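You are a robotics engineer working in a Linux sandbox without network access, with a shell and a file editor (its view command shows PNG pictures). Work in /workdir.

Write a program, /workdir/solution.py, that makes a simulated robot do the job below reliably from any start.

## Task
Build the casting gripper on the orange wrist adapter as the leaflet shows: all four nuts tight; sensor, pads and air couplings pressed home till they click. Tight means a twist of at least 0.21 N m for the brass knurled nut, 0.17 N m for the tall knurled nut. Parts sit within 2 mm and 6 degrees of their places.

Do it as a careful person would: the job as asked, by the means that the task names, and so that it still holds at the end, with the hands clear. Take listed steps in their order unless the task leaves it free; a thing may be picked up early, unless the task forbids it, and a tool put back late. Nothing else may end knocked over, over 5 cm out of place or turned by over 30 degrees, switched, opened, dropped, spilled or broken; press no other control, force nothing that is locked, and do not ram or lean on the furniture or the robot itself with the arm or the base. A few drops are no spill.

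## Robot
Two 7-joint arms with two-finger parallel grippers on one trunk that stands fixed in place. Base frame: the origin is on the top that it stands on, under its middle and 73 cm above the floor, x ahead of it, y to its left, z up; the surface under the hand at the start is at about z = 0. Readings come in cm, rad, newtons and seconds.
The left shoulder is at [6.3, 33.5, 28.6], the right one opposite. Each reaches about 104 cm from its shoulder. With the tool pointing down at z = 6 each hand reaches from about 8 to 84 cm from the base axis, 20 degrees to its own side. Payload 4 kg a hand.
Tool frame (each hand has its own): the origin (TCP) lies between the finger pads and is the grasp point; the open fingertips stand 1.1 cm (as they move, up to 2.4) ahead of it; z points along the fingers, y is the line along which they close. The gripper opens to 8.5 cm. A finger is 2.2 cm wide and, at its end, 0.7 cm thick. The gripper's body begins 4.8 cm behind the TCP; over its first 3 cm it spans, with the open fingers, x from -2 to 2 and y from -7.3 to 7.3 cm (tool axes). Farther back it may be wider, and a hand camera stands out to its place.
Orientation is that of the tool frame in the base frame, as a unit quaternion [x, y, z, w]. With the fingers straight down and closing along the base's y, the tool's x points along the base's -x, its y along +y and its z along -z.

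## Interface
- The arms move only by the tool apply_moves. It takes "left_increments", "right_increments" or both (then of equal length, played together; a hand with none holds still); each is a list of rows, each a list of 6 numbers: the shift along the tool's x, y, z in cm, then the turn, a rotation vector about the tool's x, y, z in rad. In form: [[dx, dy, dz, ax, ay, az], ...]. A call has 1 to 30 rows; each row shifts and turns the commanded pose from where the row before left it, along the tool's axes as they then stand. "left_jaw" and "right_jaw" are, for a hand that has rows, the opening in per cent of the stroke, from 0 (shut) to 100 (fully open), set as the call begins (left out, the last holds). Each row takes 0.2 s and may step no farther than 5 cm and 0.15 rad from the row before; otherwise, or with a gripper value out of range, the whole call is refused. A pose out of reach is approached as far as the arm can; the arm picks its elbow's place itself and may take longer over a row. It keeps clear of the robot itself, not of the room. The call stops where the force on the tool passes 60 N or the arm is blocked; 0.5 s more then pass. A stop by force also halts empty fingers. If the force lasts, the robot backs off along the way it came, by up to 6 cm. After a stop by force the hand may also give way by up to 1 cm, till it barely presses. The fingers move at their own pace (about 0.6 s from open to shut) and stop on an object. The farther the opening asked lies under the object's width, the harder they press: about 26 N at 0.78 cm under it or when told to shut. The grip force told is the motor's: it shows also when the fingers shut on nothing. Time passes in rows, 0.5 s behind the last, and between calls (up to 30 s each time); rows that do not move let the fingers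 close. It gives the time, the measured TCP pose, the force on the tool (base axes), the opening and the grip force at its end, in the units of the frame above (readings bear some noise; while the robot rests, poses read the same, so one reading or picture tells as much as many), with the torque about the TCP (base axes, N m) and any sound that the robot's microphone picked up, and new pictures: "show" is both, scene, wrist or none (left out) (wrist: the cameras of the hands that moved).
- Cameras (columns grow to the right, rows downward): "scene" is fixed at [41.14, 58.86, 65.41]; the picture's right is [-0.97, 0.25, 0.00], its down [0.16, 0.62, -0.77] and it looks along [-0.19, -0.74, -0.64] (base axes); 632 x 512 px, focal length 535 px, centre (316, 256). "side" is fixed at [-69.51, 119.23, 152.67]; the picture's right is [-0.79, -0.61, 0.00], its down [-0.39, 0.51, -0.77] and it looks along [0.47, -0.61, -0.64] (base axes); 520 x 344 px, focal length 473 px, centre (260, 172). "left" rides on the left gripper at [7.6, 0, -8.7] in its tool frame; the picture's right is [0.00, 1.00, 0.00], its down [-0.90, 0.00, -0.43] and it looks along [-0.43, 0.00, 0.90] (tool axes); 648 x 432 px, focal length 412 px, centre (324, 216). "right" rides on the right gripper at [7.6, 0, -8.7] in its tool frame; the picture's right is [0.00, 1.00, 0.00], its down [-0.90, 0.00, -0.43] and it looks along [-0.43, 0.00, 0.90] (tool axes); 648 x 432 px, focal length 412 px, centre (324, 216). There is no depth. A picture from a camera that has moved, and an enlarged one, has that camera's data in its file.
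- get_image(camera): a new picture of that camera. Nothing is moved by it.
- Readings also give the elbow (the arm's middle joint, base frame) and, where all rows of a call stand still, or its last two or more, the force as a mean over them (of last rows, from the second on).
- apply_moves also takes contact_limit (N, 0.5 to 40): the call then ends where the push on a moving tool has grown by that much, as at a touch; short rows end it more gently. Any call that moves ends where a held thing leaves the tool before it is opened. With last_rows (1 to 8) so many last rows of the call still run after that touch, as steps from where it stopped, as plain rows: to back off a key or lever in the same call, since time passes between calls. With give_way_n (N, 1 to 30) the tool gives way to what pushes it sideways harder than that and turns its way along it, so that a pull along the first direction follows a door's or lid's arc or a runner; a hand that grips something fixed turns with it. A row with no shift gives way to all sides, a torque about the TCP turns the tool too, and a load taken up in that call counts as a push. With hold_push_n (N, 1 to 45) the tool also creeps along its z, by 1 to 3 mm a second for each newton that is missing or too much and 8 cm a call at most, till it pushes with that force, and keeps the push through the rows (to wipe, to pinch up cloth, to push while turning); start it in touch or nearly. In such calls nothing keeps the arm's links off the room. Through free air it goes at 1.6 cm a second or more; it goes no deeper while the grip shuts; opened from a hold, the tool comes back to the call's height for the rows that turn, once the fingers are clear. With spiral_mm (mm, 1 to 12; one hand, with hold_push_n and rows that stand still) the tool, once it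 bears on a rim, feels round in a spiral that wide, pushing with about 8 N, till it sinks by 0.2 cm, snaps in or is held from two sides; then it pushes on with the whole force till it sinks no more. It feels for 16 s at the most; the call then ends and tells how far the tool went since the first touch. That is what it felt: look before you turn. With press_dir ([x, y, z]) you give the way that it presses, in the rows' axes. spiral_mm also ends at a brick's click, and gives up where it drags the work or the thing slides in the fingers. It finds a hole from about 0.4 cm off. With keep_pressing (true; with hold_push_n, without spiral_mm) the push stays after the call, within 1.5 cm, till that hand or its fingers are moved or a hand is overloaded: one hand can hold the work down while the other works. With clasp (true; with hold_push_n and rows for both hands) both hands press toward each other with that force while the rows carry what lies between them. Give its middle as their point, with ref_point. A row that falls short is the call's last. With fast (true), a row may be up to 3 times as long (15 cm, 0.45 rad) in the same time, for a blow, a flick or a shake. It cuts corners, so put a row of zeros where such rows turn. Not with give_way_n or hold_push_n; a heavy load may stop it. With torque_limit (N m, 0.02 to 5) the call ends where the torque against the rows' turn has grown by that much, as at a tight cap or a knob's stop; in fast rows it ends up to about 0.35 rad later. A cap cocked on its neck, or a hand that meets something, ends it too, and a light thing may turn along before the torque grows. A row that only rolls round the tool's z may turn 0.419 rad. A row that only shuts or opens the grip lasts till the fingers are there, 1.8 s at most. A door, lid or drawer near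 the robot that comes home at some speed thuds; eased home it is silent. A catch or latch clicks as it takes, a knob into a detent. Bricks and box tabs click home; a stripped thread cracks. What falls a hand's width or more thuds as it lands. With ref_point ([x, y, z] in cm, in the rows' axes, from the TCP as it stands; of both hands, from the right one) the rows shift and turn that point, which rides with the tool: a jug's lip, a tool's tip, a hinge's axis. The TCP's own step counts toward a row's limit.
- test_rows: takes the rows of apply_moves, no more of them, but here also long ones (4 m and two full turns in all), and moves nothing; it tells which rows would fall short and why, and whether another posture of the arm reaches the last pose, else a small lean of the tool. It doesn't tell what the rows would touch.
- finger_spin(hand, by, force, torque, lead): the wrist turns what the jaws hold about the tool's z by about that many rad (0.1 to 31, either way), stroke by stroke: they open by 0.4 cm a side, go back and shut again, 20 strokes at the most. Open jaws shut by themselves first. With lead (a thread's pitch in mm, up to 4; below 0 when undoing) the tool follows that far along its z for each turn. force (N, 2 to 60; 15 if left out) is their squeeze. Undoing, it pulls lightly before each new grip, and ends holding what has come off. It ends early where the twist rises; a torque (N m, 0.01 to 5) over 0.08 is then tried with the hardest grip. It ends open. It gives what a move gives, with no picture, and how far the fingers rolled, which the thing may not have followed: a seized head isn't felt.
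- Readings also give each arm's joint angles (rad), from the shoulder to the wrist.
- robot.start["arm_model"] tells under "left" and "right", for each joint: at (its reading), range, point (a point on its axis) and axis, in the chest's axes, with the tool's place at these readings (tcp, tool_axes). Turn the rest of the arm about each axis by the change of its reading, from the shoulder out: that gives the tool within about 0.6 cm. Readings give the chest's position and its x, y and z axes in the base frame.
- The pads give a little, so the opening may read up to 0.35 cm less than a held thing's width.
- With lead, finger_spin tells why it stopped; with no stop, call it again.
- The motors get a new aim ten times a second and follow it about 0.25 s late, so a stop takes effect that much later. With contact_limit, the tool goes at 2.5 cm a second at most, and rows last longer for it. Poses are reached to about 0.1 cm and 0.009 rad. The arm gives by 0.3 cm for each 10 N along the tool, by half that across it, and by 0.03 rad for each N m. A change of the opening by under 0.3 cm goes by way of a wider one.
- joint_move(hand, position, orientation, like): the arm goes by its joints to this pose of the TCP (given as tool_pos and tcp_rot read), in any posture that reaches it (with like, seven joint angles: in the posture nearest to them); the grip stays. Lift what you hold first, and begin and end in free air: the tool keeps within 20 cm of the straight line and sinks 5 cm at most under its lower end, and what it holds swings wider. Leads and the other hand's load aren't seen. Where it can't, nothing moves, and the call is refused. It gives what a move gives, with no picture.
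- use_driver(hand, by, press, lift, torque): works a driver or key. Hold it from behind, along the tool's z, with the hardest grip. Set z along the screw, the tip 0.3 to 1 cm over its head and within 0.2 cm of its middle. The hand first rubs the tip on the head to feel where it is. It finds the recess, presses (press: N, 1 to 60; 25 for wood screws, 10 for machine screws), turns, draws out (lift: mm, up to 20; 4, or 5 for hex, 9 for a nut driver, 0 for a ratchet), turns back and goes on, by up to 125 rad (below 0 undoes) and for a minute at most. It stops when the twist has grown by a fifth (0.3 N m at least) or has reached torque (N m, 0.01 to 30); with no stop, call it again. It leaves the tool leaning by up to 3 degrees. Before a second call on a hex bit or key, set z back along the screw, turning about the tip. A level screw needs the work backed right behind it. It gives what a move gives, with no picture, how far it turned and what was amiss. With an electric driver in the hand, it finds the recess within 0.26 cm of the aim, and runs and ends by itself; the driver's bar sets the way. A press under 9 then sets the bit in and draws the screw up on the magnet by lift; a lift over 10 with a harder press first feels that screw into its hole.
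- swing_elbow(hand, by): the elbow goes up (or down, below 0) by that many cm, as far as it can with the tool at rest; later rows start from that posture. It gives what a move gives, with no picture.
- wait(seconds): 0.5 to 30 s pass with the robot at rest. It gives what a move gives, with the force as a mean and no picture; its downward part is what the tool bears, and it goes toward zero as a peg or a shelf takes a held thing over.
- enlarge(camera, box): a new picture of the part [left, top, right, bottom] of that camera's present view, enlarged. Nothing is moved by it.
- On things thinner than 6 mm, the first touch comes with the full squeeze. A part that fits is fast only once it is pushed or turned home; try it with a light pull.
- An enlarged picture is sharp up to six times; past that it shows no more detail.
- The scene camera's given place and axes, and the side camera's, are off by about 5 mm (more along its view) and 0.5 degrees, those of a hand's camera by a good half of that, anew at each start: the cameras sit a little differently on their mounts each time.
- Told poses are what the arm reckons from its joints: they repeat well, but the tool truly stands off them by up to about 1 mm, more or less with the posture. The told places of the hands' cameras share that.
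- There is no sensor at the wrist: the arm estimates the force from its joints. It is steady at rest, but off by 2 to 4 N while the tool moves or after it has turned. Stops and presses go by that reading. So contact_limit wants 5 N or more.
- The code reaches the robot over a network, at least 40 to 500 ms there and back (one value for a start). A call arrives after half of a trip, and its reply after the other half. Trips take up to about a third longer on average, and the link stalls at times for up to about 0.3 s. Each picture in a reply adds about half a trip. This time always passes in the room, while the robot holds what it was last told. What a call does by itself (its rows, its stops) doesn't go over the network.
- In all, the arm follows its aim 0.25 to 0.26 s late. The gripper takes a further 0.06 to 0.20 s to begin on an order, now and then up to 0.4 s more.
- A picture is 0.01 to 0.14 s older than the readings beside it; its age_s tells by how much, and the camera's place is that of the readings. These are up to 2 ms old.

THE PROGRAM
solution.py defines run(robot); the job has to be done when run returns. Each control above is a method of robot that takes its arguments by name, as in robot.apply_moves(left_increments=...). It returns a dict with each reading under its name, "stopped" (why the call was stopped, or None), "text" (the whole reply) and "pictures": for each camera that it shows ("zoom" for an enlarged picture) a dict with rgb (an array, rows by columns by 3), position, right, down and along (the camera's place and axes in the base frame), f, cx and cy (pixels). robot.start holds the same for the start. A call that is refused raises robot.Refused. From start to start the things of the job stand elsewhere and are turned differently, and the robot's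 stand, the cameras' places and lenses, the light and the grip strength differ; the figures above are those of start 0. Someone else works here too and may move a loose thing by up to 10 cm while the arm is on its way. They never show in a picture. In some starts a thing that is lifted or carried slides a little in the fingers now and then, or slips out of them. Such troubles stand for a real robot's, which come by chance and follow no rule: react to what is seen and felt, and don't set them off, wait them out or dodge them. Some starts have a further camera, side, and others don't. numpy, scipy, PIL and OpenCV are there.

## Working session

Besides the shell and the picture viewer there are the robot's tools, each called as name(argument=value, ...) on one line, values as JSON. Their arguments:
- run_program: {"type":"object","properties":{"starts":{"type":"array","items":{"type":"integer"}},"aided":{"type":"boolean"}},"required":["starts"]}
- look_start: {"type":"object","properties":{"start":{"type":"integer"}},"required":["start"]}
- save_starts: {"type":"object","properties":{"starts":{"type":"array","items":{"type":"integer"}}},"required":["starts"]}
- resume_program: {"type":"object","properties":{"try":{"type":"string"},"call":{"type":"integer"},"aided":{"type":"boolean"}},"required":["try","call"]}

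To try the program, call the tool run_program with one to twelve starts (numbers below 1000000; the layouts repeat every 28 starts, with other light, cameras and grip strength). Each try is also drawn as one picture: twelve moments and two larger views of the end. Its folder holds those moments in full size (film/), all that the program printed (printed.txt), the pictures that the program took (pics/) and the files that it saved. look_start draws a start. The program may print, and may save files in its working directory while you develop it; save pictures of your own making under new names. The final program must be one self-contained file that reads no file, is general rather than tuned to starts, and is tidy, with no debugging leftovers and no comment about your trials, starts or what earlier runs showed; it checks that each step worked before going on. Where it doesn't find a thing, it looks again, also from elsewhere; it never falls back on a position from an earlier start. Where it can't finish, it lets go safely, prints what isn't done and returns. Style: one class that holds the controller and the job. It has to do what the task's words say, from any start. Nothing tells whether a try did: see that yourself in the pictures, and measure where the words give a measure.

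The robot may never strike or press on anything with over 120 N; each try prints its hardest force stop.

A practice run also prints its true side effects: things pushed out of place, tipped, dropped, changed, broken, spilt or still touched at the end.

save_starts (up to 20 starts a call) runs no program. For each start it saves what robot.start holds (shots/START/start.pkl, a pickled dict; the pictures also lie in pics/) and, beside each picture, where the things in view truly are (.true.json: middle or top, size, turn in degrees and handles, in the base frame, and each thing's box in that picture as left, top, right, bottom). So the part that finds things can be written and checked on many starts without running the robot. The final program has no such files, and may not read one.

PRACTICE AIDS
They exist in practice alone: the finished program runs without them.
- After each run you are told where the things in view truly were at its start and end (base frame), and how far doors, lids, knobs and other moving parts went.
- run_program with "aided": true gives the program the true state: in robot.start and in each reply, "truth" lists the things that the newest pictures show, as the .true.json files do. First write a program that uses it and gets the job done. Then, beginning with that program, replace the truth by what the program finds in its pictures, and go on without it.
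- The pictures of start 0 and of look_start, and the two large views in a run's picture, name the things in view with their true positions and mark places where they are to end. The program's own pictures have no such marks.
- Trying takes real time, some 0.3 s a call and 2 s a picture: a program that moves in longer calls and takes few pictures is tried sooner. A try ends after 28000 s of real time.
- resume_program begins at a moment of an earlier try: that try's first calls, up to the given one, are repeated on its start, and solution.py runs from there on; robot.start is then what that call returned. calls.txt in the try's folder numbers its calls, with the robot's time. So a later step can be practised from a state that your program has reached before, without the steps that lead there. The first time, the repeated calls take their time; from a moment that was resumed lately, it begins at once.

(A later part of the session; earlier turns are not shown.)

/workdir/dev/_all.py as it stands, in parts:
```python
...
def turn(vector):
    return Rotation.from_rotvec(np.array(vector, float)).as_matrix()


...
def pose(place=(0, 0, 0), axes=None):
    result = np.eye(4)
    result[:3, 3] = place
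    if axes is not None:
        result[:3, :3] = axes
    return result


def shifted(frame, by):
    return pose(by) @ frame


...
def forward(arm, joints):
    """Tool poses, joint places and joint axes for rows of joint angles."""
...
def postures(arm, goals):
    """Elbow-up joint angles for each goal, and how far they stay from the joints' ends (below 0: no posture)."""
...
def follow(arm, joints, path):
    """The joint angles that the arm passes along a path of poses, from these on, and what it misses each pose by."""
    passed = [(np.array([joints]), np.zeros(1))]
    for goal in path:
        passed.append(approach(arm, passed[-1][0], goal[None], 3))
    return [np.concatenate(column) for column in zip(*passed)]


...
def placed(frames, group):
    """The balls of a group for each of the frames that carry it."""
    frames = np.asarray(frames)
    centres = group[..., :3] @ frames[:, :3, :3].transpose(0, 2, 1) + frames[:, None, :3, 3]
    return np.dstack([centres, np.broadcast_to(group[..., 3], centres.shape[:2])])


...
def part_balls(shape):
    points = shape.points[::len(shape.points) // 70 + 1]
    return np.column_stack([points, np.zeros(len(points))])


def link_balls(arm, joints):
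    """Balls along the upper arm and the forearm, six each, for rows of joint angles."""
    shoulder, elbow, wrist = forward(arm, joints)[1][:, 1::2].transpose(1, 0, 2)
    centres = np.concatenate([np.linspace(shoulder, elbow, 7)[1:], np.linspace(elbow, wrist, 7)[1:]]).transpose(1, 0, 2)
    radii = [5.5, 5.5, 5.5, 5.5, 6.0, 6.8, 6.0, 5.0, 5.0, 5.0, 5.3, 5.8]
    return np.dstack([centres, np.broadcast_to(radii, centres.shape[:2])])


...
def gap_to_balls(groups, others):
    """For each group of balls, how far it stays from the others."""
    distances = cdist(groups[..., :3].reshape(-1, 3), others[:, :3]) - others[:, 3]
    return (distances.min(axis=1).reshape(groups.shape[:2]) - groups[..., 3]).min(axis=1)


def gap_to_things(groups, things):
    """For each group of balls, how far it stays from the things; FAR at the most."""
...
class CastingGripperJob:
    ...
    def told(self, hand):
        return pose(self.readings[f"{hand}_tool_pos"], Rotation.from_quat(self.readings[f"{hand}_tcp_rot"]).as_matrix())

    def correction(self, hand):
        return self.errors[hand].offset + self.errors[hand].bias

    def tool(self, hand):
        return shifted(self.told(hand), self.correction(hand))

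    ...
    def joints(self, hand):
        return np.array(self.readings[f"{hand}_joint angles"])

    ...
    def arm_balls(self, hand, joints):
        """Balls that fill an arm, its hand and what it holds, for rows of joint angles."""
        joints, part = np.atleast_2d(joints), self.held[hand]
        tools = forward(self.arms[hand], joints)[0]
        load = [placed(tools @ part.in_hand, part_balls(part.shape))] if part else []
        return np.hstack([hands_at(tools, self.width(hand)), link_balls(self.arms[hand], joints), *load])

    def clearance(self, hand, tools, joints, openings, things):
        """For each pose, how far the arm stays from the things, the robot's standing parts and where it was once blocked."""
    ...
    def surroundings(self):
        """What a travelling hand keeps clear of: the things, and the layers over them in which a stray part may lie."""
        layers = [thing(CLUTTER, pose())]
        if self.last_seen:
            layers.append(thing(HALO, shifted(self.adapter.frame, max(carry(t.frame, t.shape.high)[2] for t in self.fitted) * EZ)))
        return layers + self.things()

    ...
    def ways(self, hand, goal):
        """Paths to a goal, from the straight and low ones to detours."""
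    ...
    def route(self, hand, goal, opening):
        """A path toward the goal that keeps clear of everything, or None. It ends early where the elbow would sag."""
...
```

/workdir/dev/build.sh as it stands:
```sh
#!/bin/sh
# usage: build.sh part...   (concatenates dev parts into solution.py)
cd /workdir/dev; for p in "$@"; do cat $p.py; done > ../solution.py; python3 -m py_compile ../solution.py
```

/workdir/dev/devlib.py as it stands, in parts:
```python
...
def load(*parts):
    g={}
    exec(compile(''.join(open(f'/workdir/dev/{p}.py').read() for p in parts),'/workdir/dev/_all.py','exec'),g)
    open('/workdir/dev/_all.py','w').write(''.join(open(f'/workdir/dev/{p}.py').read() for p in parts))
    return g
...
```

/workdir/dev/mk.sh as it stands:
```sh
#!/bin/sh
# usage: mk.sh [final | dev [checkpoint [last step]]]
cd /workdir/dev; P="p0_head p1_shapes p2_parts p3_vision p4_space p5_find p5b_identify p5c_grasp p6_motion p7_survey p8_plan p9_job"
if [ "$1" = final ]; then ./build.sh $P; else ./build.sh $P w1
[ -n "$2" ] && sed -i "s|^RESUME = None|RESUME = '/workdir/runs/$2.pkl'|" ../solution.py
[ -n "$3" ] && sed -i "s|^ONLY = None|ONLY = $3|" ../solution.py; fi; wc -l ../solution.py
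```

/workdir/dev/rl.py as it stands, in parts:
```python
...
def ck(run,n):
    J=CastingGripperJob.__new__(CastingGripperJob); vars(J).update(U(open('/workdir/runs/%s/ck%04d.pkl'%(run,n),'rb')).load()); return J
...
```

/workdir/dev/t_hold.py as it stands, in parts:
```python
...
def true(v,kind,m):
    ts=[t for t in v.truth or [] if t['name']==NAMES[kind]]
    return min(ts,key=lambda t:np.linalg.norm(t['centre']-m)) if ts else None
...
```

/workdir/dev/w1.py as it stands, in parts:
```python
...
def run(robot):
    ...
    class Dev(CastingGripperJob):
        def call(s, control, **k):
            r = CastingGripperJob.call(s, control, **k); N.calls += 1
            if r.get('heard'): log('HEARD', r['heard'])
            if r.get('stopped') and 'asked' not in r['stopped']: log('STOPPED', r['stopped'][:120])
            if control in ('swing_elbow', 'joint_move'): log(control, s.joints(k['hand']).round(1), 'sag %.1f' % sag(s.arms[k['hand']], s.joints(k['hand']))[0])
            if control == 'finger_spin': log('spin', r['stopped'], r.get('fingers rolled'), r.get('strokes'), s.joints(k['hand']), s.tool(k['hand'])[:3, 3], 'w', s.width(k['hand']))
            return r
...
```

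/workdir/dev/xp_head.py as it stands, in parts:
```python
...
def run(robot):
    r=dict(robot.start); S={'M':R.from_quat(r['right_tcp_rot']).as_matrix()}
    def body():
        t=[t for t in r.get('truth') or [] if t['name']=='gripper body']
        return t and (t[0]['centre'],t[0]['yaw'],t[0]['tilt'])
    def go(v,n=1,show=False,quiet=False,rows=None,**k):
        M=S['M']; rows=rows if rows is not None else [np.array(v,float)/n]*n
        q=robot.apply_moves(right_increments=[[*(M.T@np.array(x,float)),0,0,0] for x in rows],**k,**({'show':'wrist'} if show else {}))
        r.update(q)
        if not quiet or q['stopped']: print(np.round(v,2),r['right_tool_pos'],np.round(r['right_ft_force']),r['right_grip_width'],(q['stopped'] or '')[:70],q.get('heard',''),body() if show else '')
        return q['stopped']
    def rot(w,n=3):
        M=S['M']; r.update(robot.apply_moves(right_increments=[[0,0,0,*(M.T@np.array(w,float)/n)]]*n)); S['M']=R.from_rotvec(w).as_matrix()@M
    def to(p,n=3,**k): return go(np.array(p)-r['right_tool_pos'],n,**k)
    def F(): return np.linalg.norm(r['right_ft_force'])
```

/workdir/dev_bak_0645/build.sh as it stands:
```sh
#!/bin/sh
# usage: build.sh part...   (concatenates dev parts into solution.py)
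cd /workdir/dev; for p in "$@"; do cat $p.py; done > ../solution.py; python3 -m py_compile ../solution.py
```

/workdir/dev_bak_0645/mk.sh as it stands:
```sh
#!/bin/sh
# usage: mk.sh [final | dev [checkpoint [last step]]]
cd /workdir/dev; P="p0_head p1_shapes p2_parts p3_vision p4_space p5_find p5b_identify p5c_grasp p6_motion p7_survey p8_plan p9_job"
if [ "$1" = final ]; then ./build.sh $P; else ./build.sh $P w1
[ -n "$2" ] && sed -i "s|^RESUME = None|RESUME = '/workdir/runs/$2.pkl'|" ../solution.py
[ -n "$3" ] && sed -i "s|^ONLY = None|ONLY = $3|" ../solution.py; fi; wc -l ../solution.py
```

```bash
cd /workdir; dev/mk.sh final; grep -A7 "> drag" runs/025_start220/log.txt | grep -E "drag|play" | sed -e 's/\[ */[/g; s/  */ /g; s/ q \[.*\]//' | cut -c1-210 | head -60; grep -E "examined.*@" runs/025_start220/log.txt | sed -e 's/\[ */[/g; s/  */ /g' | tail -22| cut -c1-170; python3 - <<'E'
import json,glob
for f in sorted(glob.glob('/workdir/shots/24/**/*.true.json',recursive=True)):
    for t in json.load(open(f)):
        if 'blue' in t['name']: print(f,t)
E
```

```text
2285 ../solution.py
 119 314.2 > drag plan(right tall nut@[25.45 -9.88 2.71] T0 s17.7 c9 g0.20 tool [25.46 -9.87 7.17]/[179.8 127. ] open 0.0 place [23.53 -14.5 0.83]/[0. -0.])
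 120 334.0 play r 13 0 at [25.48 -9.87 14.15] err [0.04 0.02 -0.12] [-3 1 8] F [1 0 -2] Tz 0.14 w 0.0 
 121 337.1 play r 2 None {'contact_limit': '9'} at [25.55 -9.9 8.17] err [0.09 -0.03 -0.1 ] [-1 4 3] F [0 1 1] Tz -0.02 w 0.0 
 122 342.2 play r 22 None {'contact_limit': '22'} at [23.74 -14.52 6.69] err [0.19 -0.03 -0.08] [-4 -1 4] F [0 0 0] Tz -0.1 w 0.0 
 123 343.8 play r 4 None at [23.7 -14.54 14.18] err [0.17 -0.03 -0.09] [-2 -2 5] F [0 -1 0] Tz -0.15 w 0.0 
 124 345.4 play r 4 None at [23.68 -14.6 21.74] err [0.17 -0.08 -0.03] [-2 -2 4] F [0 0 0] Tz -0.05 w 0.0 
 209 547.8 > drag plan(left tall nut@[26.03 -11.56 1.55] T100 s13.2 c8 g0.43 tool [26.02 -11.58 5.23]/[172.3 -20.9] open 0.0 place [24.53 -14.37 1.86]/[99.7 79.4])
 210 559.3 play r 7 None at [22.73 -44.22 38.64] err [0.22 0.09 0.08] [-3 -10 1] F [0 0 -1] Tz -0.14 w 8.51 
 211 562.2 play l 11 0 at [25.5 -12.47 12.31] err [-0.01 -0.02 -0.02] [7 -2 5] F [3 0 -2] Tz -0.14 w 0.0 
 212 565.3 play l 2 None {'contact_limit': '9'} at [25.98 -11.77 6.28] err [0.06 -0.02 -0.04] [4 0 7] F [-2 0 0] Tz 0.19 w 0.0 
 213 570.5 play l 22 None {'contact_limit': '22'} at [24.15 -16.21 4.78] err [0.04 -0.01 -0.05] [4 0 7] F [1 1 1] Tz 0.0 w 0.0 
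 214 572.0 play l 4 None at [23.63 -17.08 12.35] err [0.03 -0.01 0.02] [2 1 7] F [1 1 -1] Tz -0.05 w 0.0 
 271 709.5 > drag plan(left tall nut@[26.02 -11.58 1.56] T99 s11.7 c8 g0.56 tool [25.39 -11.6 5.32]/[158.1 -38.8] open 0.0 place [24.52 -14.39 1.86]/[99.2 74.9])
 272 720.4 play r 9 None at [34.95 -41.74 31.61] err [0.28 0.14 0.05] [5 -6 -2] F [-1 0 0] Tz -0.07 w 8.51 
 273 722.3 play l 5 0 at [24.57 -14.58 12.44] err [-0.04 -0.07 0.02] [0 1 7] F [2 0 2] Tz 0.24 w 0.0 
 274 726.4 play l 2 None {'contact_limit': '9'} at [25.18 -12.23 6.4 ] err [-0.06 -0.09 0.08] [-1 -1 7] F [1 1 1] Tz -0.16 w 0.0 
 275 731.7 play l 23 None {'contact_limit': '22'} at [23.45 -16.25 4.94] err [-0.02 -0.03 0.02] [-1 -1 9] F [-1 0 -1] Tz -0.02 w 0.0 
 276 733.4 play l 5 None at [22.69 -19.22 12.49] err [-0.01 -0.09 0.07] [-3 -1 9] F [-2 -1 -3] Tz -0.05 w 0.0 
 317 830.4 > drag plan(left tall nut@[26.07 -11.56 1.46] T99 s13.6 c9 g0.29 tool [25.9 -11.91 5.15]/[166.1 49.1] open 0.0 place [24.56 -14.38 1.77]/[99.3 75. ])
 318 842.9 play r 18 None at [25.35 -38.8 38.61] err [0.24 0.13 0.05] [3 -3 3] F [0 0 0] Tz -0.14 w 8.51 
 319 846.0 play l 12 0 at [24.5 -10.62 12.26] err [-0.14 -0.09 0.01] [3 1 4] F [-1 -1 -2] Tz 0.19 w 0.0 
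 320 849.2 play l 2 None {'contact_limit': '9'} at [25.59 -11.78 6.33] err [-0.06 -0.14 0.12] [-2 2 4] F [1 0 0] Tz -0.16 w 0.0 
 321 854.3 play l 22 None {'contact_limit': '22'} at [23.91 -16.72 4.85] err [-0.07 -0.19 0.1 ] [-2 2 4] F [0 1 2] Tz 0.0 w 0.0 
 322 856.0 play l 4 None at [22.67 -15.27 12.42] err [-0.06 -0.12 0.17] [-2 2 4] F [1 0 1] Tz 0.13 w 0.0 
 370 977.2 > drag plan(left tall nut@[27.24 -11.29 2.25] T97 s7.6 c10 g0.20 tool [26.15 -11.22 6. ]/[173.3 20.9] open 0.0 place [25.51 -15.26 2.49]/[97.4 -7.5])
 371 1001.1 play l 6 0 at [26.49 -10.76 13.11] err [-0.16 -0.26 0.01] [2 2 1] F [2 -1 0] Tz 0.1 w 0.0 
 372 1005.0 play l 2 None {'contact_limit': '9'} at [26.11 -11.28 7.2 ] err [-0.14 -0.2 0.11] [-4 2 1] F [-1 0 1] Tz 0.16 w 0.0 
 373 1010.1 play l 22 None {'contact_limit': '22'} at [22.46 -14.98 5.85] err [-0.15 -0.22 0.25] [-2 3 3] F [0 -2 -2] Tz -0.21 w 0.0 
 374 1011.8 play l 4 None at [22.96 -14.22 13.32] err [-0.15 -0.18 0.22] [-2 3 3] F [2 -1 -2] Tz -0.16 w 0.0 
 375 1013.5 play l 4 None at [23.5 -13.49 20.87] err [-0.12 -0.18 0.27] [-2 3 5] F [0 0 -2] Tz -0.11 w 0.0 
 411 1100.2 > drag plan(left tall nut@[25.94 -11.62 1.96] T77 s3.8 c8 g0.27 tool [25.53 -13.18 6.13]/[178.6 -29.7] open 0.0 place [24.51 -14.48 1.53]/[76.8 -109.1])
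 412 1112.7 play r 8 None at [22.78 -44.28 38.56] err [0.27 0.03 0. ] [-2 -7 1] F [0 0 0] Tz -0.03 w 8.51 
 413 1116.0 play l 12 0 at [25.48 -13.27 13.14] err [0.04 0.08 -0.1 ] [-2 -3 3] F [0 0 -2] Tz 0.1 w 0.0 
 414 1119.1 play l 2 None {'contact_limit': '9'} at [25.54 -13.13 7.11] err [0.03 0.09 -0.13] [0 -2 3] F [0 2 2] Tz -0.22 w 0.0 
 415 1124.4 play l 23 None {'contact_limit': '22'} at [23.72 -17.79 5.73] err [0.1 0.02 -0.01] [-2 -3 3] F [0 0 -1] Tz 0.22 w 0.0 
 416 1126.0 play l 4 None at [23.59 -17.93 13.22] err [0.06 0.03 -0.02] [-2 -3 3] F [-1 -2 -2] Tz 0.03 w 0.0 
 470 1260.6 > drag plan(right tall nut@[26.02 -11.56 1.53] T99 s11.3 c9 g0.27 tool [25.87 -12.41 5.3 ]/[169.3 91.7] open 0.0 place [24.52 -14.37 1.83]/[99.2 74.8])
 471 1273.3 play r 16 0 at [25.86 -11. 12.37] err [0.18 0.01 -0.03] [-5 0 0] F [1 1 -1] Tz 0.01 w 0.0 
 472 1276.4 play r 2 None {'contact_limit': '9'} at [26.09 -12.18 6.3 ] err [0.25 -0.05 -0.08] [-5 0 0] F [-2 0 1] Tz -0.03 w 0.0 
 473 1281.7 play r 23 None {'contact_limit': '22'} at [24.26 -16.97 4.79] err [0.3 0.05 -0.11] [-4 -2 -1] F [0 0 0] Tz -0.02 w 0.0 
 474 1284.0 play r 4 None at [23.99 -15.61 12.23] err [0.22 0.02 -0.17] [-5 0 -1] F [1 -1 0] Tz -0.04 w 0.0 
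 475 1285.5 play r 4 None at [23.82 -14.19 19.76] err [0.25 0.04 -0.14] [-2 -3 -1] F [1 -1 -1] Tz 0.01 w 0.0 
 504 1343.8 > drag plan(right tall nut@[25.39 -14.29 1.88] T180 s18.0 c11 g0.19 tool [25.1 -14.66 6.43]/[171. 45.5] open 0.0 place [21.85 -17.82 3.76]/[180. 180.])
 505 1356.7 play r 17 0 at [26.34 -13.84 13.38] err [0.26 0.15 -0.15] [-4 0 6] F [1 0 0] Tz 0.09 w 0.0 
 506 1359.9 play r 2 None {'contact_limit': '9'} at [25.52 -14.37 7.36] err [0.23 0.16 -0.15] [-2 1 2] F [0 1 -1] Tz 0.15 w 0.0 
 507 1364.3 play r 23 None {'contact_limit': '22'} at [23.46 -16.48 6.32] err [0.06 -0.11 0. ] [7 -10 3] F [1 0 2] Tz -0.14 w 0.0 STOP
 508 1366.0 play r 4 None at [24.37 -15.92 13.81] err [-0.02 -0.22 -0.01] [6 -8 3] F [0 -1 1] Tz -0.13 w 0.0 
 509 1368.3 play r 4 None at [25.27 -15.35 21.25] err [-0.1 -0.33 -0.07] [4 -7 3] F [1 -2 0] Tz -0.07 w 0.0 
 559 1482.0 > drag plan(left tall nut@[23.55 -16.03 1.88] T180 s18.8 c10 g0.20 tool [24.15 -16.08 6.4 ]/[174.6 -12.2] open 0.0 place [18.93 -14.11 3.76]/[180. -180.])
 560 1495.9 play l 12 0 at [23.82 -15.87 13.52] err [0.32 -0.06 0.02] [1 1 2] F [0 -2 -2] Tz 0.21 w 0.0 
 561 1499.0 play l 2 None {'contact_limit': '9'} at [24.27 -16. 7.37] err [0.25 0.03 -0.12] [2 1 0] F [0 2 0] Tz 0.05 w 0.0 
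 562 1504.3 play l 23 None {'contact_limit': '22'} at [19.76 -14.16 5.99] err [0.23 0.01 -0.01] [2 1 0] F [1 -2 -2] Tz 0.12 w 0.0 
 563 1505.9 play l 4 None at [19.11 -13.94 13.52] err [0.23 -0.05 0.02] [-1 0 -2] F [1 0 -1] Tz -0.05 w 0.0 
 821 2237.0 > drag plan(left sensor@[4.1 -6.24 0.8 ] T87 s6.5 c24 g0.15 tool [4.92 -7.45 3.95]/[132. -139.5] open 0.0 place [10.5 -6.31 0.73]/[86.9 -171.3])
 822 2246.9 play r 17 None at [22.83 -44.27 38.68] err [0.32 0.04 0.12] [3 2 -2] F [0 -1 0] Tz -0.04 w 8.51 
 823 2250.6 play l 15 0 at [11.68 -12.19 11.16] err [-0.06 0.04 0.11] [-1 1 -1] F [1 4 2] Tz 0.47 w 0.0 
 824 2255.3 play l 3 None {'contact_limit': '9'} at [5.77 -8.04 4.66] err [-0.06 0.05 0.11] [2 -3 -1] F [0 1 2] Tz 0.22 w 0.0 
 825 2260.3 play l 22 None {'contact_limit': '22'} at [10.03 -7.37 3.57] err [0.11 0.08 0.02] [2 -3 -1] F [0 -2 -4] Tz -0.27 w 0.0 
 826 2262.3 play l 6 None at [16.76 -12.18 11.11] err [0.02 0.05 0.06] [2 -3 -1] F [0 -2 -1] Tz -0.53 w 0.0 
 47 115.5 examined [25.97 35.52 1.3 ] red coupling@[25.78 35.83 1.67] T0 s19.6 est-true [-0.12 0.03 -0.03] tilt 0.0 true 0 yaw 0.0 true 157.0
 49 120.2 examined [39.49 12.53 1.3 ] pad@[39.41 12.37 1.06] T0 s15.9 est-true [-0.09 0.07 -0.04] tilt 0.0 true 0 yaw -0.0 true -64.0
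 51 124.1 examined [25.99 6.27 1.3 ] pad@[25.51 6.92 1.06] T0 s13.2 est-true [-0.09 0.02 -0.04] tilt 0.0 true 0 yaw 0.0 true -166.0
 53 129.0 examined [26. -9.48 2.13] tall nut@[25.45 -9.88 2.71] T0 s17.7 est-true [-0.05 0.02 0.01] tilt 0.0 true 0 yaw -0.0 true 164.0
 57 140.7 examined [32. -16.72 1.3 ] tall nut@[35.29 -20.07 1.88] T0 s14.9 est-true [-0.11 0.03 -0.02] tilt 0.0 true 0 yaw -0.0 true -96.0
 61 152.7 examined [44.76 -32.97 1.3 ] brass nut@[44.85 -32.61 0.99] T0 s13.5 est-true [-0.05 0.09 -0.01] tilt 0.0 true 0 yaw -0.0 true -51.0
 63 158.8 examined [20.01 -41.48 1.3 ] finger@[19.25 -42.12 2.2 ] T0 s29.6 est-true [-0.05 0.08 0. ] tilt 0.0 true 0 yaw -115.0 true -115.0
 65 165.7 examined [10.5 -16.73 1.3 ] finger@[9.83 -16.54 2.21] T0 s26.7 est-true [-0.07 0.06 0.01] tilt 0.0 true 0 yaw 106.6 true 105.0
 67 170.2 examined [11.25 -7.23 1.3 ] sensor@[11.3 -7.28 1.4 ] T0 s12.9 est-true [-0.1 0.02 0. ] tilt 0.0 true 0 yaw 0.0 true -95.0
 69 175.3 examined [11.49 -2.73 1.3 ] brass nut@[11.13 -2.77 0.99] T0 s15.8 est-true [-0.07 0.03 -0.01] tilt 0.0 true 0 yaw 0.0 true 96.0
 132 357.2 examined [26. -10.98 2.13] tall nut@[25.72 -11.7 2.12] T71 s4.5 est-true [-0.38 -0.1 0.62] tilt 70.6 true 100 yaw -110.5 true -168.0
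 179 471.5 examined [26. -10.73 2.13] tall nut@[26.03 -11.56 1.55] T100 s13.2 est-true [-0.07 0.04 0.05] tilt 99.7 true 100 yaw 79.4 true -168.0
 226 595.4 examined [26. -10.73 2.13] tall nut@[26.02 -11.58 1.56] T99 s11.7 est-true [-0.08 0.02 0.06] tilt 99.2 true 100 yaw 74.9 true -168.0
 288 756.4 examined [26. -11.23 2.13] tall nut@[26.07 -11.56 1.46] T99 s13.6 est-true [-0.03 0.04 -0.04] tilt 99.3 true 100 yaw 75.0 true -168.0
 334 881.9 examined [26.25 -9.98 2.13] tall nut@[27.24 -11.29 2.25] T97 s7.6 est-true [1.14 0.31 0.75] tilt 97.4 true 100 yaw -7.5 true -168.0
 385 1036.6 examined [26.25 -10.23 2.13] tall nut@[25.94 -11.62 1.96] T77 s3.8 est-true [-0.16 -0.02 0.46] tilt 76.8 true 100 yaw -109.1 true -168.0
 427 1148.8 examined [26. -10.73 2.13] tall nut@[26.02 -11.56 1.53] T99 s11.3 est-true [-0.08 0.04 0.03] tilt 99.2 true 100 yaw 74.8 true -168.0
 482 1299.2 examined [26.25 -14.48 1.3 ] tall nut@[25.39 -14.29 1.88] T180 s18.0 est-true [-0.11 0.11 -0.02] tilt 180.0 true 180 yaw 180.0 true -125.0
 518 1380.5 examined [23.75 -16.23 1.3 ] tall nut@[23.55 -16.03 1.88] T180 s18.8 est-true [-0.05 0.07 -0.02] tilt 180.0 true 180 yaw -180.0 true -129.0
 573 1527.9 examined [19.25 -14.48 1.3 ] tall nut@[19.03 -14.52 1.06] T79 s14.1 est-true [0.03 0.08 0.06] tilt 78.6 true 80 yaw -15.6 true -103.0
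 794 2165.1 examined [3.99 -5.99 1.3 ] sensor@[4.1 -6.24 0.8 ] T87 s6.5 est-true [-0. 0.06 0. ] tilt 86.9 true 90 yaw -171.3 true -97.0
 837 2286.6 examined [3.74 -5.99 1.3 ] sensor@[4.07 -6.27 0.81] T86 s4.3 est-true [-0.03 0.03 0.01] tilt 85.9 true 90 yaw -173.7 true -97.0Traceback (most recent call last):
  File "<stdin>", line 4, in <module>
TypeError: string indices must be integers, not 'str'
```

```bash
cd /workdir; python3 dev/rl.py 025_start220 rawl24 23 45 63 80; grep -E "look" runs/025_start220/log.txt | awk '{print $1,$5}' | tr '\n' ';' | cut -c1-900; ls runs | grep -E "start(24|52|80|108|136|164|192|220)$"
```

```text
7 v001;9 v002;11 v003;13 v004;15 v005;17 v006;20 v007;23 v008;25 v009;27 v010;29 v011;31 v012;33 v013;35 v014;37 v015;40 v016;43 v017;47 v018;49 v019;51 v020;53 v021;55 v022;57 v023;59 v024;61 v025;63 v026;65 v027;67 v028;69 v029;71 v030;73 v031;75 v032;77 v033;79 v034;81 v035;83 v036;85 v037;88 v038;96 v039;103 v040;109 v041;115 v042;126 v043;128 v044;130 v045;132 v046;134 v047;137 v048;140 v049;142 v050;144 v051;146 v052;148 v053;150 v054;152 v055;154 v056;156 v057;158 v058;160 v059;163 v060;171 v061;174 v062;176 v063;179 v064;181 v065;183 v066;185 v067;187 v068;190 v069;192 v070;194 v071;196 v072;199 v073;201 v074;204 v075;206 v076;209 v077;218 v078;221 v079;223 v080;226 v081;228 v082;230 v083;232 v084;234 v085;236 v086;238 v087;240 v088;242 v089;244 v090;247 v091;249 v092;251 v093;253 v094;255 v095;257 v096;259 v097;262 v098;266 v099;269 v100;271 v101;281 v102;283 v103;286 v104;288 v
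011_start80
017_start108
025_start220
```

```bash
cd /workdir; python3 dev/rl.py 025_start220 rawl24 21 46 64 81; python3 - <<'E'
import json,glob
f=sorted(glob.glob('/workdir/shots/24/**/*.true.json',recursive=True))
for x in f:
    d=json.load(open(x)); d=d if isinstance(d,list) else d.get('things',d)
    print(x,[ (t['name'],t['centre']) for t in d if 'blue' in t['name']])
E
grep -E "drag|plan\(|examined.*@|missing|!" runs/017_start108/log.txt | sed -e 's/\[ */[/g; s/  */ /g' | grep -E "tall|blue|missing|!" | cut -c1-200; grep -E "blue" runs/025_start220/log.txt | head -3
```

```text
/workdir/shots/24/pics/000_left.true.json [('blue air coupling', [6.4, 25.2, 1.7])]
/workdir/shots/24/pics/000_right.true.json [('blue air coupling', [6.4, 25.2, 1.7])]
/workdir/shots/24/pics/000_scene.true.json [('blue air coupling', [6.4, 25.2, 1.7])]
/workdir/shots/24/pics/000_side.true.json [('blue air coupling', [6.4, 25.2, 1.7])]
 48 78.7 examined [26.14 -9.55 2.13] tall nut@[25.58 -9.96 2.71] T0 s17.6 est-true [0.08 -0.06 0.01] tilt 0.0 true 0 yaw -0.0 true 164.0
 50 83.1 examined [35.62 -20.07 1.3 ] tall nut@[35.42 -20.19 1.88] T0 s13.8 est-true [0.02 -0.09 -0.02] tilt 0.0 true 0 yaw -0.0 true -96.0
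 80 154.0 adapter [30.9 -3.06 0. ]/[0. -0.1] missing ['blue coupling']
 83 166.4 ! take the pad needs another grip
 83 166.4 ! clear_adapter the pad needs another grip
 109 244.1 > drag plan(left tall nut@[25.58 -9.96 2.71] T0 s17.6 c10 g0.21 tool [25.1 -10.4 7.24]/[172.9 54.6] open 0.0 place [23.67 -14.58 0.83]/[0. -0.])
 124 298.7 examined [23.88 -14.8 1.3 ] tall nut@[23.52 -14.67 1.88] T180 s20.3 est-true [0.02 -0.07 -0.02] tilt 180.0 true 180 yaw 180.0 true -168.0
 144 345.2 > drag plan(left tall nut@[23.52 -14.67 1.88] T180 s20.3 c9 g0.20 tool [23.49 -14.73 6.34]/[178.4 -142. ] open 0.0 place [18.9 -16.59 3.76]/[180. 180.])
 158 393.9 examined [18.62 -18.04 1.3 ] tall nut@[18.36 -17.86 1.11] T82 s12.1 est-true [0.06 -0.06 0.11] tilt 81.8 true 80 yaw 31.0 true 100.0
 198 484.6 > take plan(left tall nut@[18.36 -17.86 1.11] T82 s12.1 c17 g0.39 tool [20.1 -16.73 3.03]/[154.8 33. ] open 3.7 place [43.96 34.92 0.01]/[0. 89.7])
 400 1039.9 < plan_for plan(right tall nut@[35.42 -20.19 1.88] T0 s13.8 c1 g0.73 tool [35.42 -20.19 5.07]/[180. -60.] open 3.9 place None) cpu 1
 400 1039.9 > take plan(right tall nut@[35.42 -20.19 1.88] T0 s13.8 c1 g0.73 tool [35.42 -20.19 5.07]/[180. -60.] open 3.9 place None)
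 428 1169.3 < plan_for plan(left tall nut@[43.96 34.92 1.88] T0 s6.7 c3 g0.73 tool [43.96 34.92 5.07]/[180. -15.3] open 3.9 place None) cpu 0
 428 1169.3 > take plan(left tall nut@[43.96 34.92 1.88] T0 s6.7 c3 g0.73 tool [43.96 34.92 5.07]/[180. -15.3] open 3.9 place None)
 516 1412.9 examined [6.44 25.73 1.3 ] blue coupling@[6.43 25.13 1.66] T0 s11.4 est-true [0.03 -0.07 -0.04] tilt 0.0 true 0 yaw -0.0 true 161.0
 516 1412.9 < plan_for plan(right blue coupling@[6.43 25.13 1.66] T0 s11.4 c17 g0.53 tool [6.73 23.48 3.38]/[136.5 100.3] open 3.2 place [10.93 19.97 0. ]/[0. 19.7]) cpu 1
 516 1412.9 > take plan(right blue coupling@[6.43 25.13 1.66] T0 s11.4 c17 g0.53 tool [6.73 23.48 3.38]/[136.5 100.3] open 3.2 place [10.93 19.97 0. ]/[0. 19.7])
 523 1432.6 ! take the right hand did not get hold of the blue coupling
 523 1432.6 ! advance the right hand did not get hold of the blue coupling
 537 1471.3 examined [-0.06 23.99 1.3 ] blue coupling@[-0.45 24.07 0.77] T87 s11.6 est-true [0.05 -0.03 -0.13] tilt 87.1 true 87 yaw -171.8 true 103.0
 537 1471.3 < plan_for plan(left blue coupling@[-0.45 24.07 0.77] T87 s11.6 c24 g0.44 tool [-1.46 23.9 2.94]/[149.5 -170.4] open 3.2 place [43.96 37.92 0. ]/[0. 89.9]) cpu 0
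 537 1471.3 > take plan(left blue coupling@[-0.45 24.07 0.77] T87 s11.6 c24 g0.44 tool [-1.46 23.9 2.94]/[149.5 -170.4] open 3.2 place [43.96 37.92 0. ]/[0. 89.9])
 552 1510.8 < plan_for plan(left blue coupling@[43.96 37.92 1.67] T0 s7.2 c8 g0.72 tool [43.96 37.92 4.09]/[180. -15.1] open 3.2 place None) cpu 0
 552 1510.8 > take plan(left blue coupling@[43.96 37.92 1.67] T0 s7.2 c8 g0.72 tool [43.96 37.92 4.09]/[180. -15.1] open 3.2 place None)
 572 1556.7 ! take the red coupling is no longer where it was
 572 1556.7 ! advance the red coupling is no longer where it was
  85  208.6    adapter [30.74 -2.97  0.  ]/[0. 0.] missing ['blue coupling']
```

View /workdir/pics/rawl24.png

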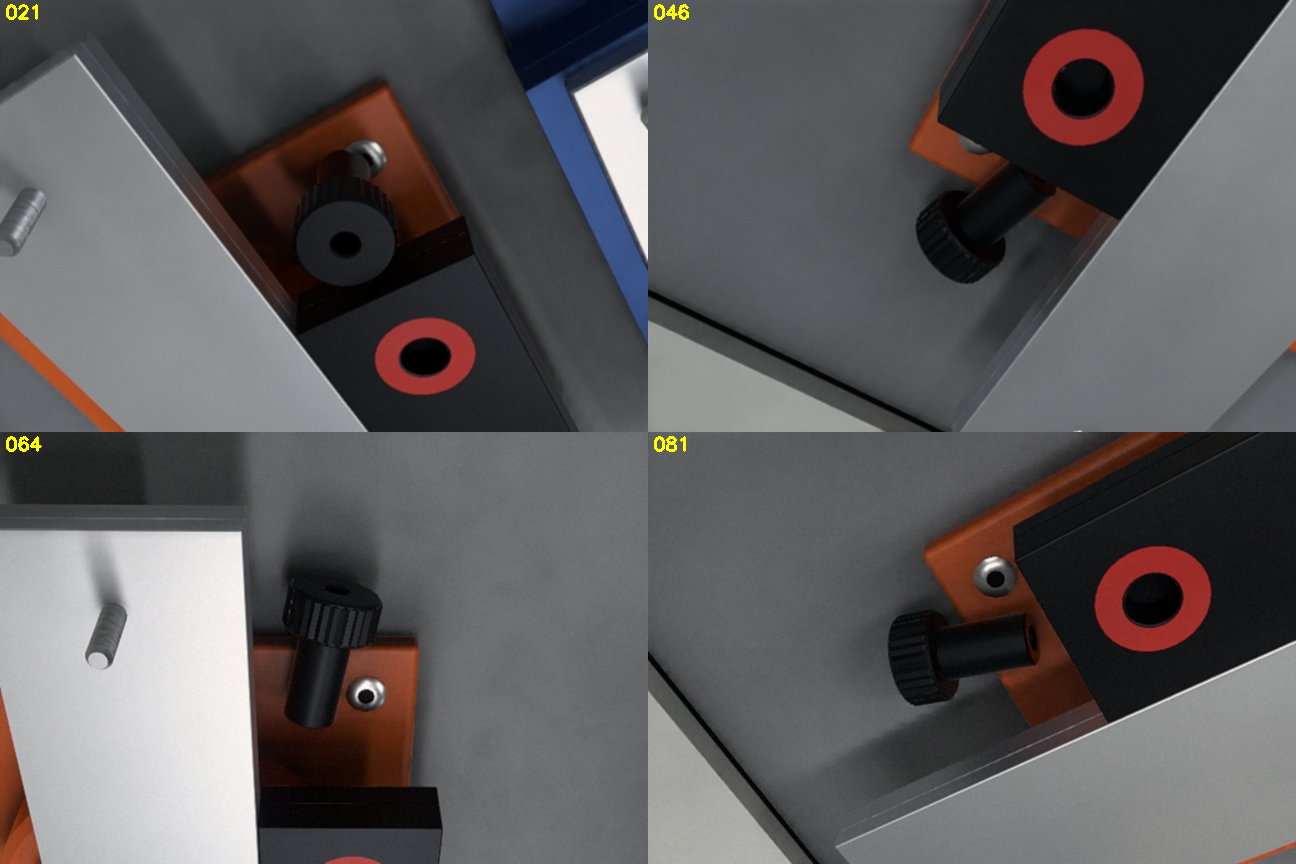

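```bash
cd /workdir; grep -n "moved" runs/025_start215/log.txt | sed -n 9,16p | cut -c1-120; n=$(grep -n "hand on the other arm\|other arm" runs/025_start219/log.txt | head -1 | cut -d: -f1); sed -n "$((n-32)),$((n+16))p" runs/025_start219/log.txt | sed -e 's/\[ */[/g; s/  */ /g; s/ err .* F / F /' | cut -c1-200; sed -n '/^def postures/,/^def sweep/p; /^def joint_room/,/^$/p' dev/p0_head.py; ls runs/025_start219/ck* | tr '\n' ' ' | sed 's|runs/025_start219/||g'
```

```text
471: 290  817.0      moved [0.04,0.00] finger@[ 32.52 -85.52   2.21] T0 s11.9 est-true [ 0.12 -0.02  0.01] tilt 0.0 true
504: 306  854.5      moved [0.05,0.00] finger@[ 28.19 -62.16   2.21] T0 s13.6 est-true [ 0.09 -0.06  0.01] tilt 0.0 true
539: 325  896.9      moved [0.05,0.01] tall nut@[  7.61 -79.31   1.01] T81 s6.4 est-true [ 0.11 -0.01  0.01] tilt 80.7 t
561: 338  928.5      moved [0.14,0.00] tall nut@[ 15.73 -66.94   1.88] T0 s6.9 est-true [ 0.03 -0.04 -0.02] tilt 0.0 tru
641: 389 1112.9      moved [0.07,0.04] tall nut@[ 47.21 -74.65   1.02] T80 s5.6 est-true [0.01 0.15 0.02] tilt 79.7 true
651: 391 1116.0      moved [0.04,0.02] tall nut@[ 47.2  -74.66   1.09] T79 s5.9 est-true [-0.    0.14  0.09] tilt 78.6 t
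673: 403 1145.2      moved [0.55,0.17] tall nut@[ 22.07 -57.78   1.08] T80 s4.4 est-true [0.07 0.12 0.08] tilt 80.3 true
683: 405 1147.2      moved [0.07,0.01] tall nut@[ 22.03 -57.81   1.07] T80 s5.8 est-true [0.03 0.09 0.07] tilt 79.9 true
 98 257.2 play r 1 3.28 at [35.89 -53.09 7.6 ] F [0 0 1] Tz 0.25 w 3.31 q [-0.6 0.5 0. 2.1 -0. 0.5 -2. ] 
 98 257.2 > press_home right step0:ring [35.82 -53.1 4.6 ]/[0. -150.]
 99 258.3 play r 2 None at [35.91 -53.04 9.36] F [0 -2 -2] Tz -0.05 w 3.31 q [-0.6 0.5 0. 2.1 -0. 0.6 -2. ] 
 100 259.6 play r 1 0 {'contact_limit': '15'} at [35.84 -53.17 9.34] F [0 1 0] Tz 0.0 w 0.0 q [-0.6 0.5 0. 2.1 -0. 0.6 -2. ] 
 101 262.3 play r 16 None {'contact_limit': '12'} at [35.84 -53.09 8.23] F [-1 -2 1] Tz 0.2 w 0.0 q [-0.6 0.5 0. 2.1 -0. 0.6 -2. ] STOP
 101 262.3 < press_home True cpu 0
 102 263.9 play r 4 None at [35.8 -53.15 15.74] F [-1 1 0] Tz 0.17 w 0.0 q [-0.5 0.3 0.1 2. -0. 0.8 -2. ] 
 103 263.9 look r v035 cam-tcp [-0.02 -0.03 0.01]
 103 263.9 seat motion [-0.03 0.01 -0.04] [-1. 1. 1.]
 103 263.9 seen-seat True est-true [0.02 0.02 0.02] tilt 0.0 true 0 yaw -150.0 true 73.0 [0. 0. 0.]
 103 263.9 > advance step1:body
 103 263.9 > plan_for step1:body
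 103 263.9 < plan_for plan(left body@[23.26 -52.49 3.2 ] T0 s111.8 c21 g0.47 tool [23.14 -47.07 2.88]/[146.2 -88.8] open 5.8 place [12.83 -18.07 0.01]/[0. 120.]) cpu 1
 103 263.9 > take plan(left body@[23.26 -52.49 3.2 ] T0 s111.8 c21 g0.47 tool [23.14 -47.07 2.88]/[146.2 -88.8] open 5.8 place [12.83 -18.07 0.01]/[0. 120.])
 103 263.9 > make_way right [..]
 104 267.1 play r 5 None at [24.67 -56.48 31.58] F [1 -1 0] Tz -0.04 w 0.0 q [-0.8 -0. 0.1 1.8 -0. 1.3 -1.2] 
 105 271.9 play l 19 5.80 at [22.92 -42.24 10.63] F [-5 0 4] Tz 0.22 w 5.83 q [1.2 1. -0.3 1.2 0.2 0.4 0.2] 
 106 271.9 look l v036 cam-tcp [0.03 0. -0.03]
 106 271.9 moved [0.02,0.00] body@[23.26 -52.47 3.2 ] T0 s68.3 est-true [0.06 -0.07 0. ] tilt 0.0 true 0 yaw -178.7 true -89.0
 107 273.8 play l 1 None {'contact_limit': '15'} at [22.96 -42.21 10.6 ] F [0 0 0] Tz -0.01 w 5.83 q [1.2 1. -0.3 1.2 0.2 0.4 0.2] 
 108 274.7 play l 1 None {'contact_limit': '15'} at [23.07 -42.08 10.4 ] F [1 0 2] Tz -0.19 w 5.83 q [1.2 1. -0.3 1.2 0.2 0.4 0.2] 
 109 279.0 play l 2 None {'contact_limit': '9'} at [23.18 -47.08 2.89] F [1 -1 1] Tz -0.19 w 5.83 q [1.2 1.2 -0.3 1. 0.2 0.4 0.2] 
 110 280.9 play l 1 0 at [23.17 -47.13 2.96] F [1 -3 1] Tz -0.3 w 4.39 q [1.2 1.2 -0.3 1. 0.2 0.4 0.2] 
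 111 284.7 play l 9 None {'contact_limit': '20'} at [23.05 -47.24 10.68] F [-2 1 -6] Tz 0.12 w 4.39 q [1.2 1.1 -0.3 1. 0.2 0.6 0.2] 
 111 284.7 > put_down left [12.83 -18.07 0.01]/[0. 120.]
 111 284.7 > make_way right [..]
 112 286.2 play r 3 None at [18.47 -48.66 38.65] F [1 -1 -1] Tz 0.06 w 0.0 q [-0.8 -0.3 0.1 1.8 0. 1.6 -1.2] 
 112 286.2 > make_way right [..]
 113 288.3 play r 1 None at [18.51 -48.68 38.61] F [1 -1 -1] Tz -0.07 w 0.0 q [-0.8 -0.3 0.1 1.8 0. 1.6 -1.2] 
 113 288.3 > make_way right [..]
 114 290.3 play r 1 None at [18.51 -48.68 38.61] F [1 -1 -1] Tz -0.05 w 0.0 q [-0.8 -0.3 0.1 1.8 0. 1.6 -1.2] 
 114 290.3 > set_posture left
 115 301.8 STOPPED stopped in row 6 (left hand): the arm was blocked (hand on the other arm); the commanded pose is now the measured one
 116 303.5 play l 6 None {'contact_limit': '20'} at [23.08 -46.49 8.49] F [1 2 -8] Tz 0.05 w 4.39 q [1.2 1.1 -0.3 1. 0.2 0.6 0.2] EXC
 116 303.5 ! set_posture the left arm was held up (stopped in row 6 (left hand): the arm was blocked (hand on the other arm); the commanded pose is now the measured one)
 116 303.5 ! put_down the left arm was held up (stopped in row 6 (left hand): the arm was blocked (hand on the other arm); the commanded pose is now the measured one)
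 116 303.5 ! advance the left arm was held up (stopped in row 6 (left hand): the arm was blocked (hand on the other arm); the commanded pose is now the measured one)
 116 303.5 > recover
 116 303.5 > put_aside left
 116 303.5 > put_down left [12.83 -18.07 0.01]/[0. 120.]
 117 308.1 play l 16 None at [17.63 -15.23 10.64] F [0 -1 -9] Tz 0.23 w 4.39 q [0.5 0.9 -0.8 1.7 0. 0.7 1.5] 
 118 310.4 swing_elbow [0.8 0.7 -0.2 1.7 -0.6 0.8 2.1] sag 0.4
 119 313.9 play l 14 None {'contact_limit': '12'} at [17.57 -15.23 3.87] F [1 -1 -5] Tz -0.14 w 4.39 q [0.8 0.9 -0.3 1.7 -0.6 0.7 2.1] 
 119 313.9 off [0.13 0.2 0.86]
 120 317.1 play l 11 None {'contact_limit': '5'} at [17.61 -15.27 3.03] F [0 0 -3] Tz 0.01 w 4.39 q [0.8 0.9 -0.3 1.7 -0.6 0.7 2.2] STOP
 120 317.1 off [0.15 0.14 0.07]
 121 318.2 play l 1 5.80 at [17.6 -15.27 3.04] F [-1 -1 2] Tz -0.13 w 5.88 q [0.8 0.9 -0.3 1.7 -0.6 0.7 2.2] 
 122 320.1 play l 5 None at [21.96 -12.74 10.58] F [-2 0 -1] Tz 0.13 w 5.88 q [0.7 0.7 -0.2 1.7 -0.5 0.9 2.1] 
 122 320.1 > advance step1:body
def joint_room(arm, joints):
    """How far the joints stay from their ends; the elbow's angle, which the pose alone decides, needs less room."""
    return (np.minimum(joints - arm.limit[:, 0], arm.limit[:, 1] - joints) * [1, 1, 1, 3, 1, 1, 1]).min(axis=-1)

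def postures(arm, goals):
    """Elbow-up joint angles for each goal, and how far they stay from the joints' ends (below 0: no posture)."""
    goals = np.asarray(goals)
    upper, fore, hand = arm.lengths
    wrist = goals[:, :3, 3] - hand * goals[:, :3, 2] - arm.shoulder
    reach = np.linalg.norm(wrist, axis=1)
    bend = np.arccos(np.clip((reach ** 2 - upper ** 2 - fore ** 2) / (2 * upper * fore), -0.95, 0.98))
    joints = np.zeros((len(goals), 7))
    joints[:, 0] = np.arctan2(wrist[:, 1], wrist[:, 0]) * np.sign(arm.axes[0, 2])
    joints[:, 1] = angle(wrist, EZ) - np.arctan2(fore * np.sin(bend), upper + fore * np.cos(bend))
    joints[:, 3] = bend
    left = arm.tool[:3, :3] @ forward(arm, joints)[0][:, :3, :3].transpose(0, 2, 1) @ goals[:, :3, :3] @ arm.tool[:3, :3].T
    joints[:, 4] = np.arctan2(left[:, 1, 2], left[:, 0, 2]) * np.sign(arm.axes[4, 2])
    joints[:, 5] = np.arccos(np.clip(left[:, 2, 2], -1, 1))
    joints[:, 6] = np.arctan2(left[:, 2, 1], -left[:, 2, 0]) * np.sign(arm.axes[6, 2])
    joints, miss = approach(arm, joints, goals, 4)
    room = np.min([joint_room(arm, joints), joints[:, 3] - 0.35, 2.3 - np.abs(joints[:, 4]), joints[:, 5] - 0.2], axis=0)
    return joints, np.where(miss < 2e-3, room, -1.0)


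def follow(arm, joints, path):
    """The joint angles that the arm passes along a path of poses, from these on, and what it misses each pose by."""
    passed = [(np.array([joints]), np.zeros(1))]
    for goal in path:
        passed.append(approach(arm, passed[-1][0], goal[None], 3))
    return [np.concatenate(column) for column in zip(*passed)]


def sag(arm, joints):
    """How much lower the elbow is than it could be with the same pose of the tool."""
    shoulder, elbow, wrist = forward(arm, np.atleast_2d(joints))[1][:, 1::2].transpose(1, 0, 2)
    axis = unit(wrist - shoulder)
    spoke = np.cross(axis, np.cross(elbow - shoulder, axis))
    return np.linalg.norm(spoke, axis=1) * np.linalg.norm(axis[:, :2], axis=1) - spoke[:, 2]


def sweep(arm, start, end):
ck0071.pkl ck0084.pkl ck0103.pkl ck0116.pkl ck0122.pkl ck0147.pkl ck0179.pkl ck0211.pkl ck0228.pkl ck0246.pkl ck0263.pkl ck0294.pkl ck0328.pkl ck0342.pkl ck0357.pkl ck0380.pkl ck0397.pkl ck0414.pkl 
```

```bash
cd /workdir; cat > dev/t_x.py <<'E'
from rl import *
np.set_printoptions(precision=2,suppress=True,linewidth=180)
J=ck('025_start219',116); h='left'
def put(hand,tool):
    q=postures(J.arms[hand],[tool])[0][0]; told=shifted(tool,-J.correction(hand))
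    J.readings[hand+'_tool_pos']=told[:3,3]; J.readings[hand+'_tcp_rot']=Rotation.from_matrix(told[:3,:3]).as_quat(); J.readings[hand+'_joint angles']=q; J.aims[hand]=told
J.dead_ends={k:[] for k in HANDS}
t=J.tool(h); t[:3,3]=[23.05,-47.24,10.68]; put(h,t)
part=J.held[h]; place=pose([12.83,-18.07,0.01],turn(np.radians(120)*EZ)); goal=shifted(place@part.grip.tool,7.5*EZ)
print(J.route(h,goal,4.4) is not None, J.joints(h), J.joints('right'))
there=postures(J.arms[h],[goal])[0][0]; swept=J.arm_balls(h,np.linspace(J.joints(h),there,8)).reshape(-1,4)
arm=J.arms['right']; side=-1
print('gap now',gap_to_balls(J.arm_balls('right',J.joints('right')),swept), [round(float(gap_to_balls(b[None,None],swept)[0]),1) for b in link_balls(arm,J.joints('right')[None])[0]])
other=J.arm_balls('right',J.joints('right'))[0]
for k,path in zip(range(8),J.ways(h,goal)):
    q,m=follow(J.arms[h],J.joints(h),path); tools=forward(J.arms[h],q)[0]
    load=placed(tools@part.in_hand,part_balls(part.shape)); standing=np.vstack([MAST,*map(column_balls,J.arms.values())])
    print(len(path),'miss %.3f'%m.max(),'sag %.1f'%sag(J.arms[h],q).max(),'tw %.1f'%abs(q[:,2]).max(),'between',(gap_to_balls(J.arm_balls(h,q),other)-SELF_GAP).min().round(1),'clear',J.clearance(h,tools,q,4.4,J.surroundings()).round(1)[::2],'load',gap_to_things(load,J.surroundings()).min().round(1),(gap_to_balls(load,standing)-SELF_GAP).round(1)[::2])
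E
python3 dev/t_x.py
```

```text
False [ 1.31  1.07 -0.    0.9  -0.21  0.63  0.37] [-0.82 -0.26  0.08  1.81  0.01  1.6  -1.22]
gap now [7.12] [7.1, 8.5, 11.3, 14.9, 18.6, 21.7, 23.3, 24.7, 25.1, 25.5, 25.8, 26.7]
9 miss 0.000 sag 3.5 tw 0.7 between 5.6 clear [2.9 0.9 0.1 0.2 1.5] load -3.9 [ 9.8 10.1  6.8 -0.9 -4.1]
11 miss 0.000 sag 3.1 tw 0.7 between 3.6 clear [2.9 4.2 3.  2.7 3.4 5. ] load -1.1 [ 9.8 10.   9.5  2.9 -4.2  1. ]
13 miss 0.000 sag 2.6 tw 0.6 between 0.5 clear [2.9 4.4 4.7 4.1 3.6 5.  5. ] load 1.8 [ 9.8  9.8 10.2  6.9 -0.7 -4.3  1. ]
15 miss 0.000 sag 2.1 tw 0.6 between -0.8 clear [2.9 4.6 4.1 3.7 4.1 5.  5.  5. ] load 1.8 [ 9.8  9.8 10.   9.6  3.2 -4.   1.   1. ]
17 miss 0.000 sag 1.5 tw 0.5 between -3.3 clear [2.9 4.8 5.  4.4 4.7 5.  5.  5.  5. ] load 1.8 [ 9.8  9.8  8.2  8.6  5.6 -0.9 -3.6  1.   1. ]
21 miss 0.002 sag 1.0 tw 0.4 between -5.4 clear [2.9 4.7 5.  5.  5.  5.  5.  5.  5.  5.  5. ] load 1.8 [ 9.8  9.8  8.4  8.4  9.8  6.7 -1.4 -5.4 -0.8  1.   1. ]
25 miss 0.000 sag 2.1 tw 0.5 between 4.6 clear [2.9 5.  5.  5.  5.  5.  5.  5.  5.  5.  5.  5.  5. ] load 1.8 [ 9.8 15.2 19.1 22.9 26.2 28.7 31.3 28.9 21.3 13.9  8.4  1.3 -2.1]
26 miss 0.000 sag 4.5 tw 0.8 between 5.6 clear [ 2.9  5.   5.   5.   2.1 -0.3 -2.1 -1.8 -0.2  5.   4.   2.5  2.   2.6] load -4.6 [ 9.8 18.1 26.2 34.  40.7 47.5 54.3 47.8 40.6 32.1 21.3 10.6 -0.2  1. ]
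```

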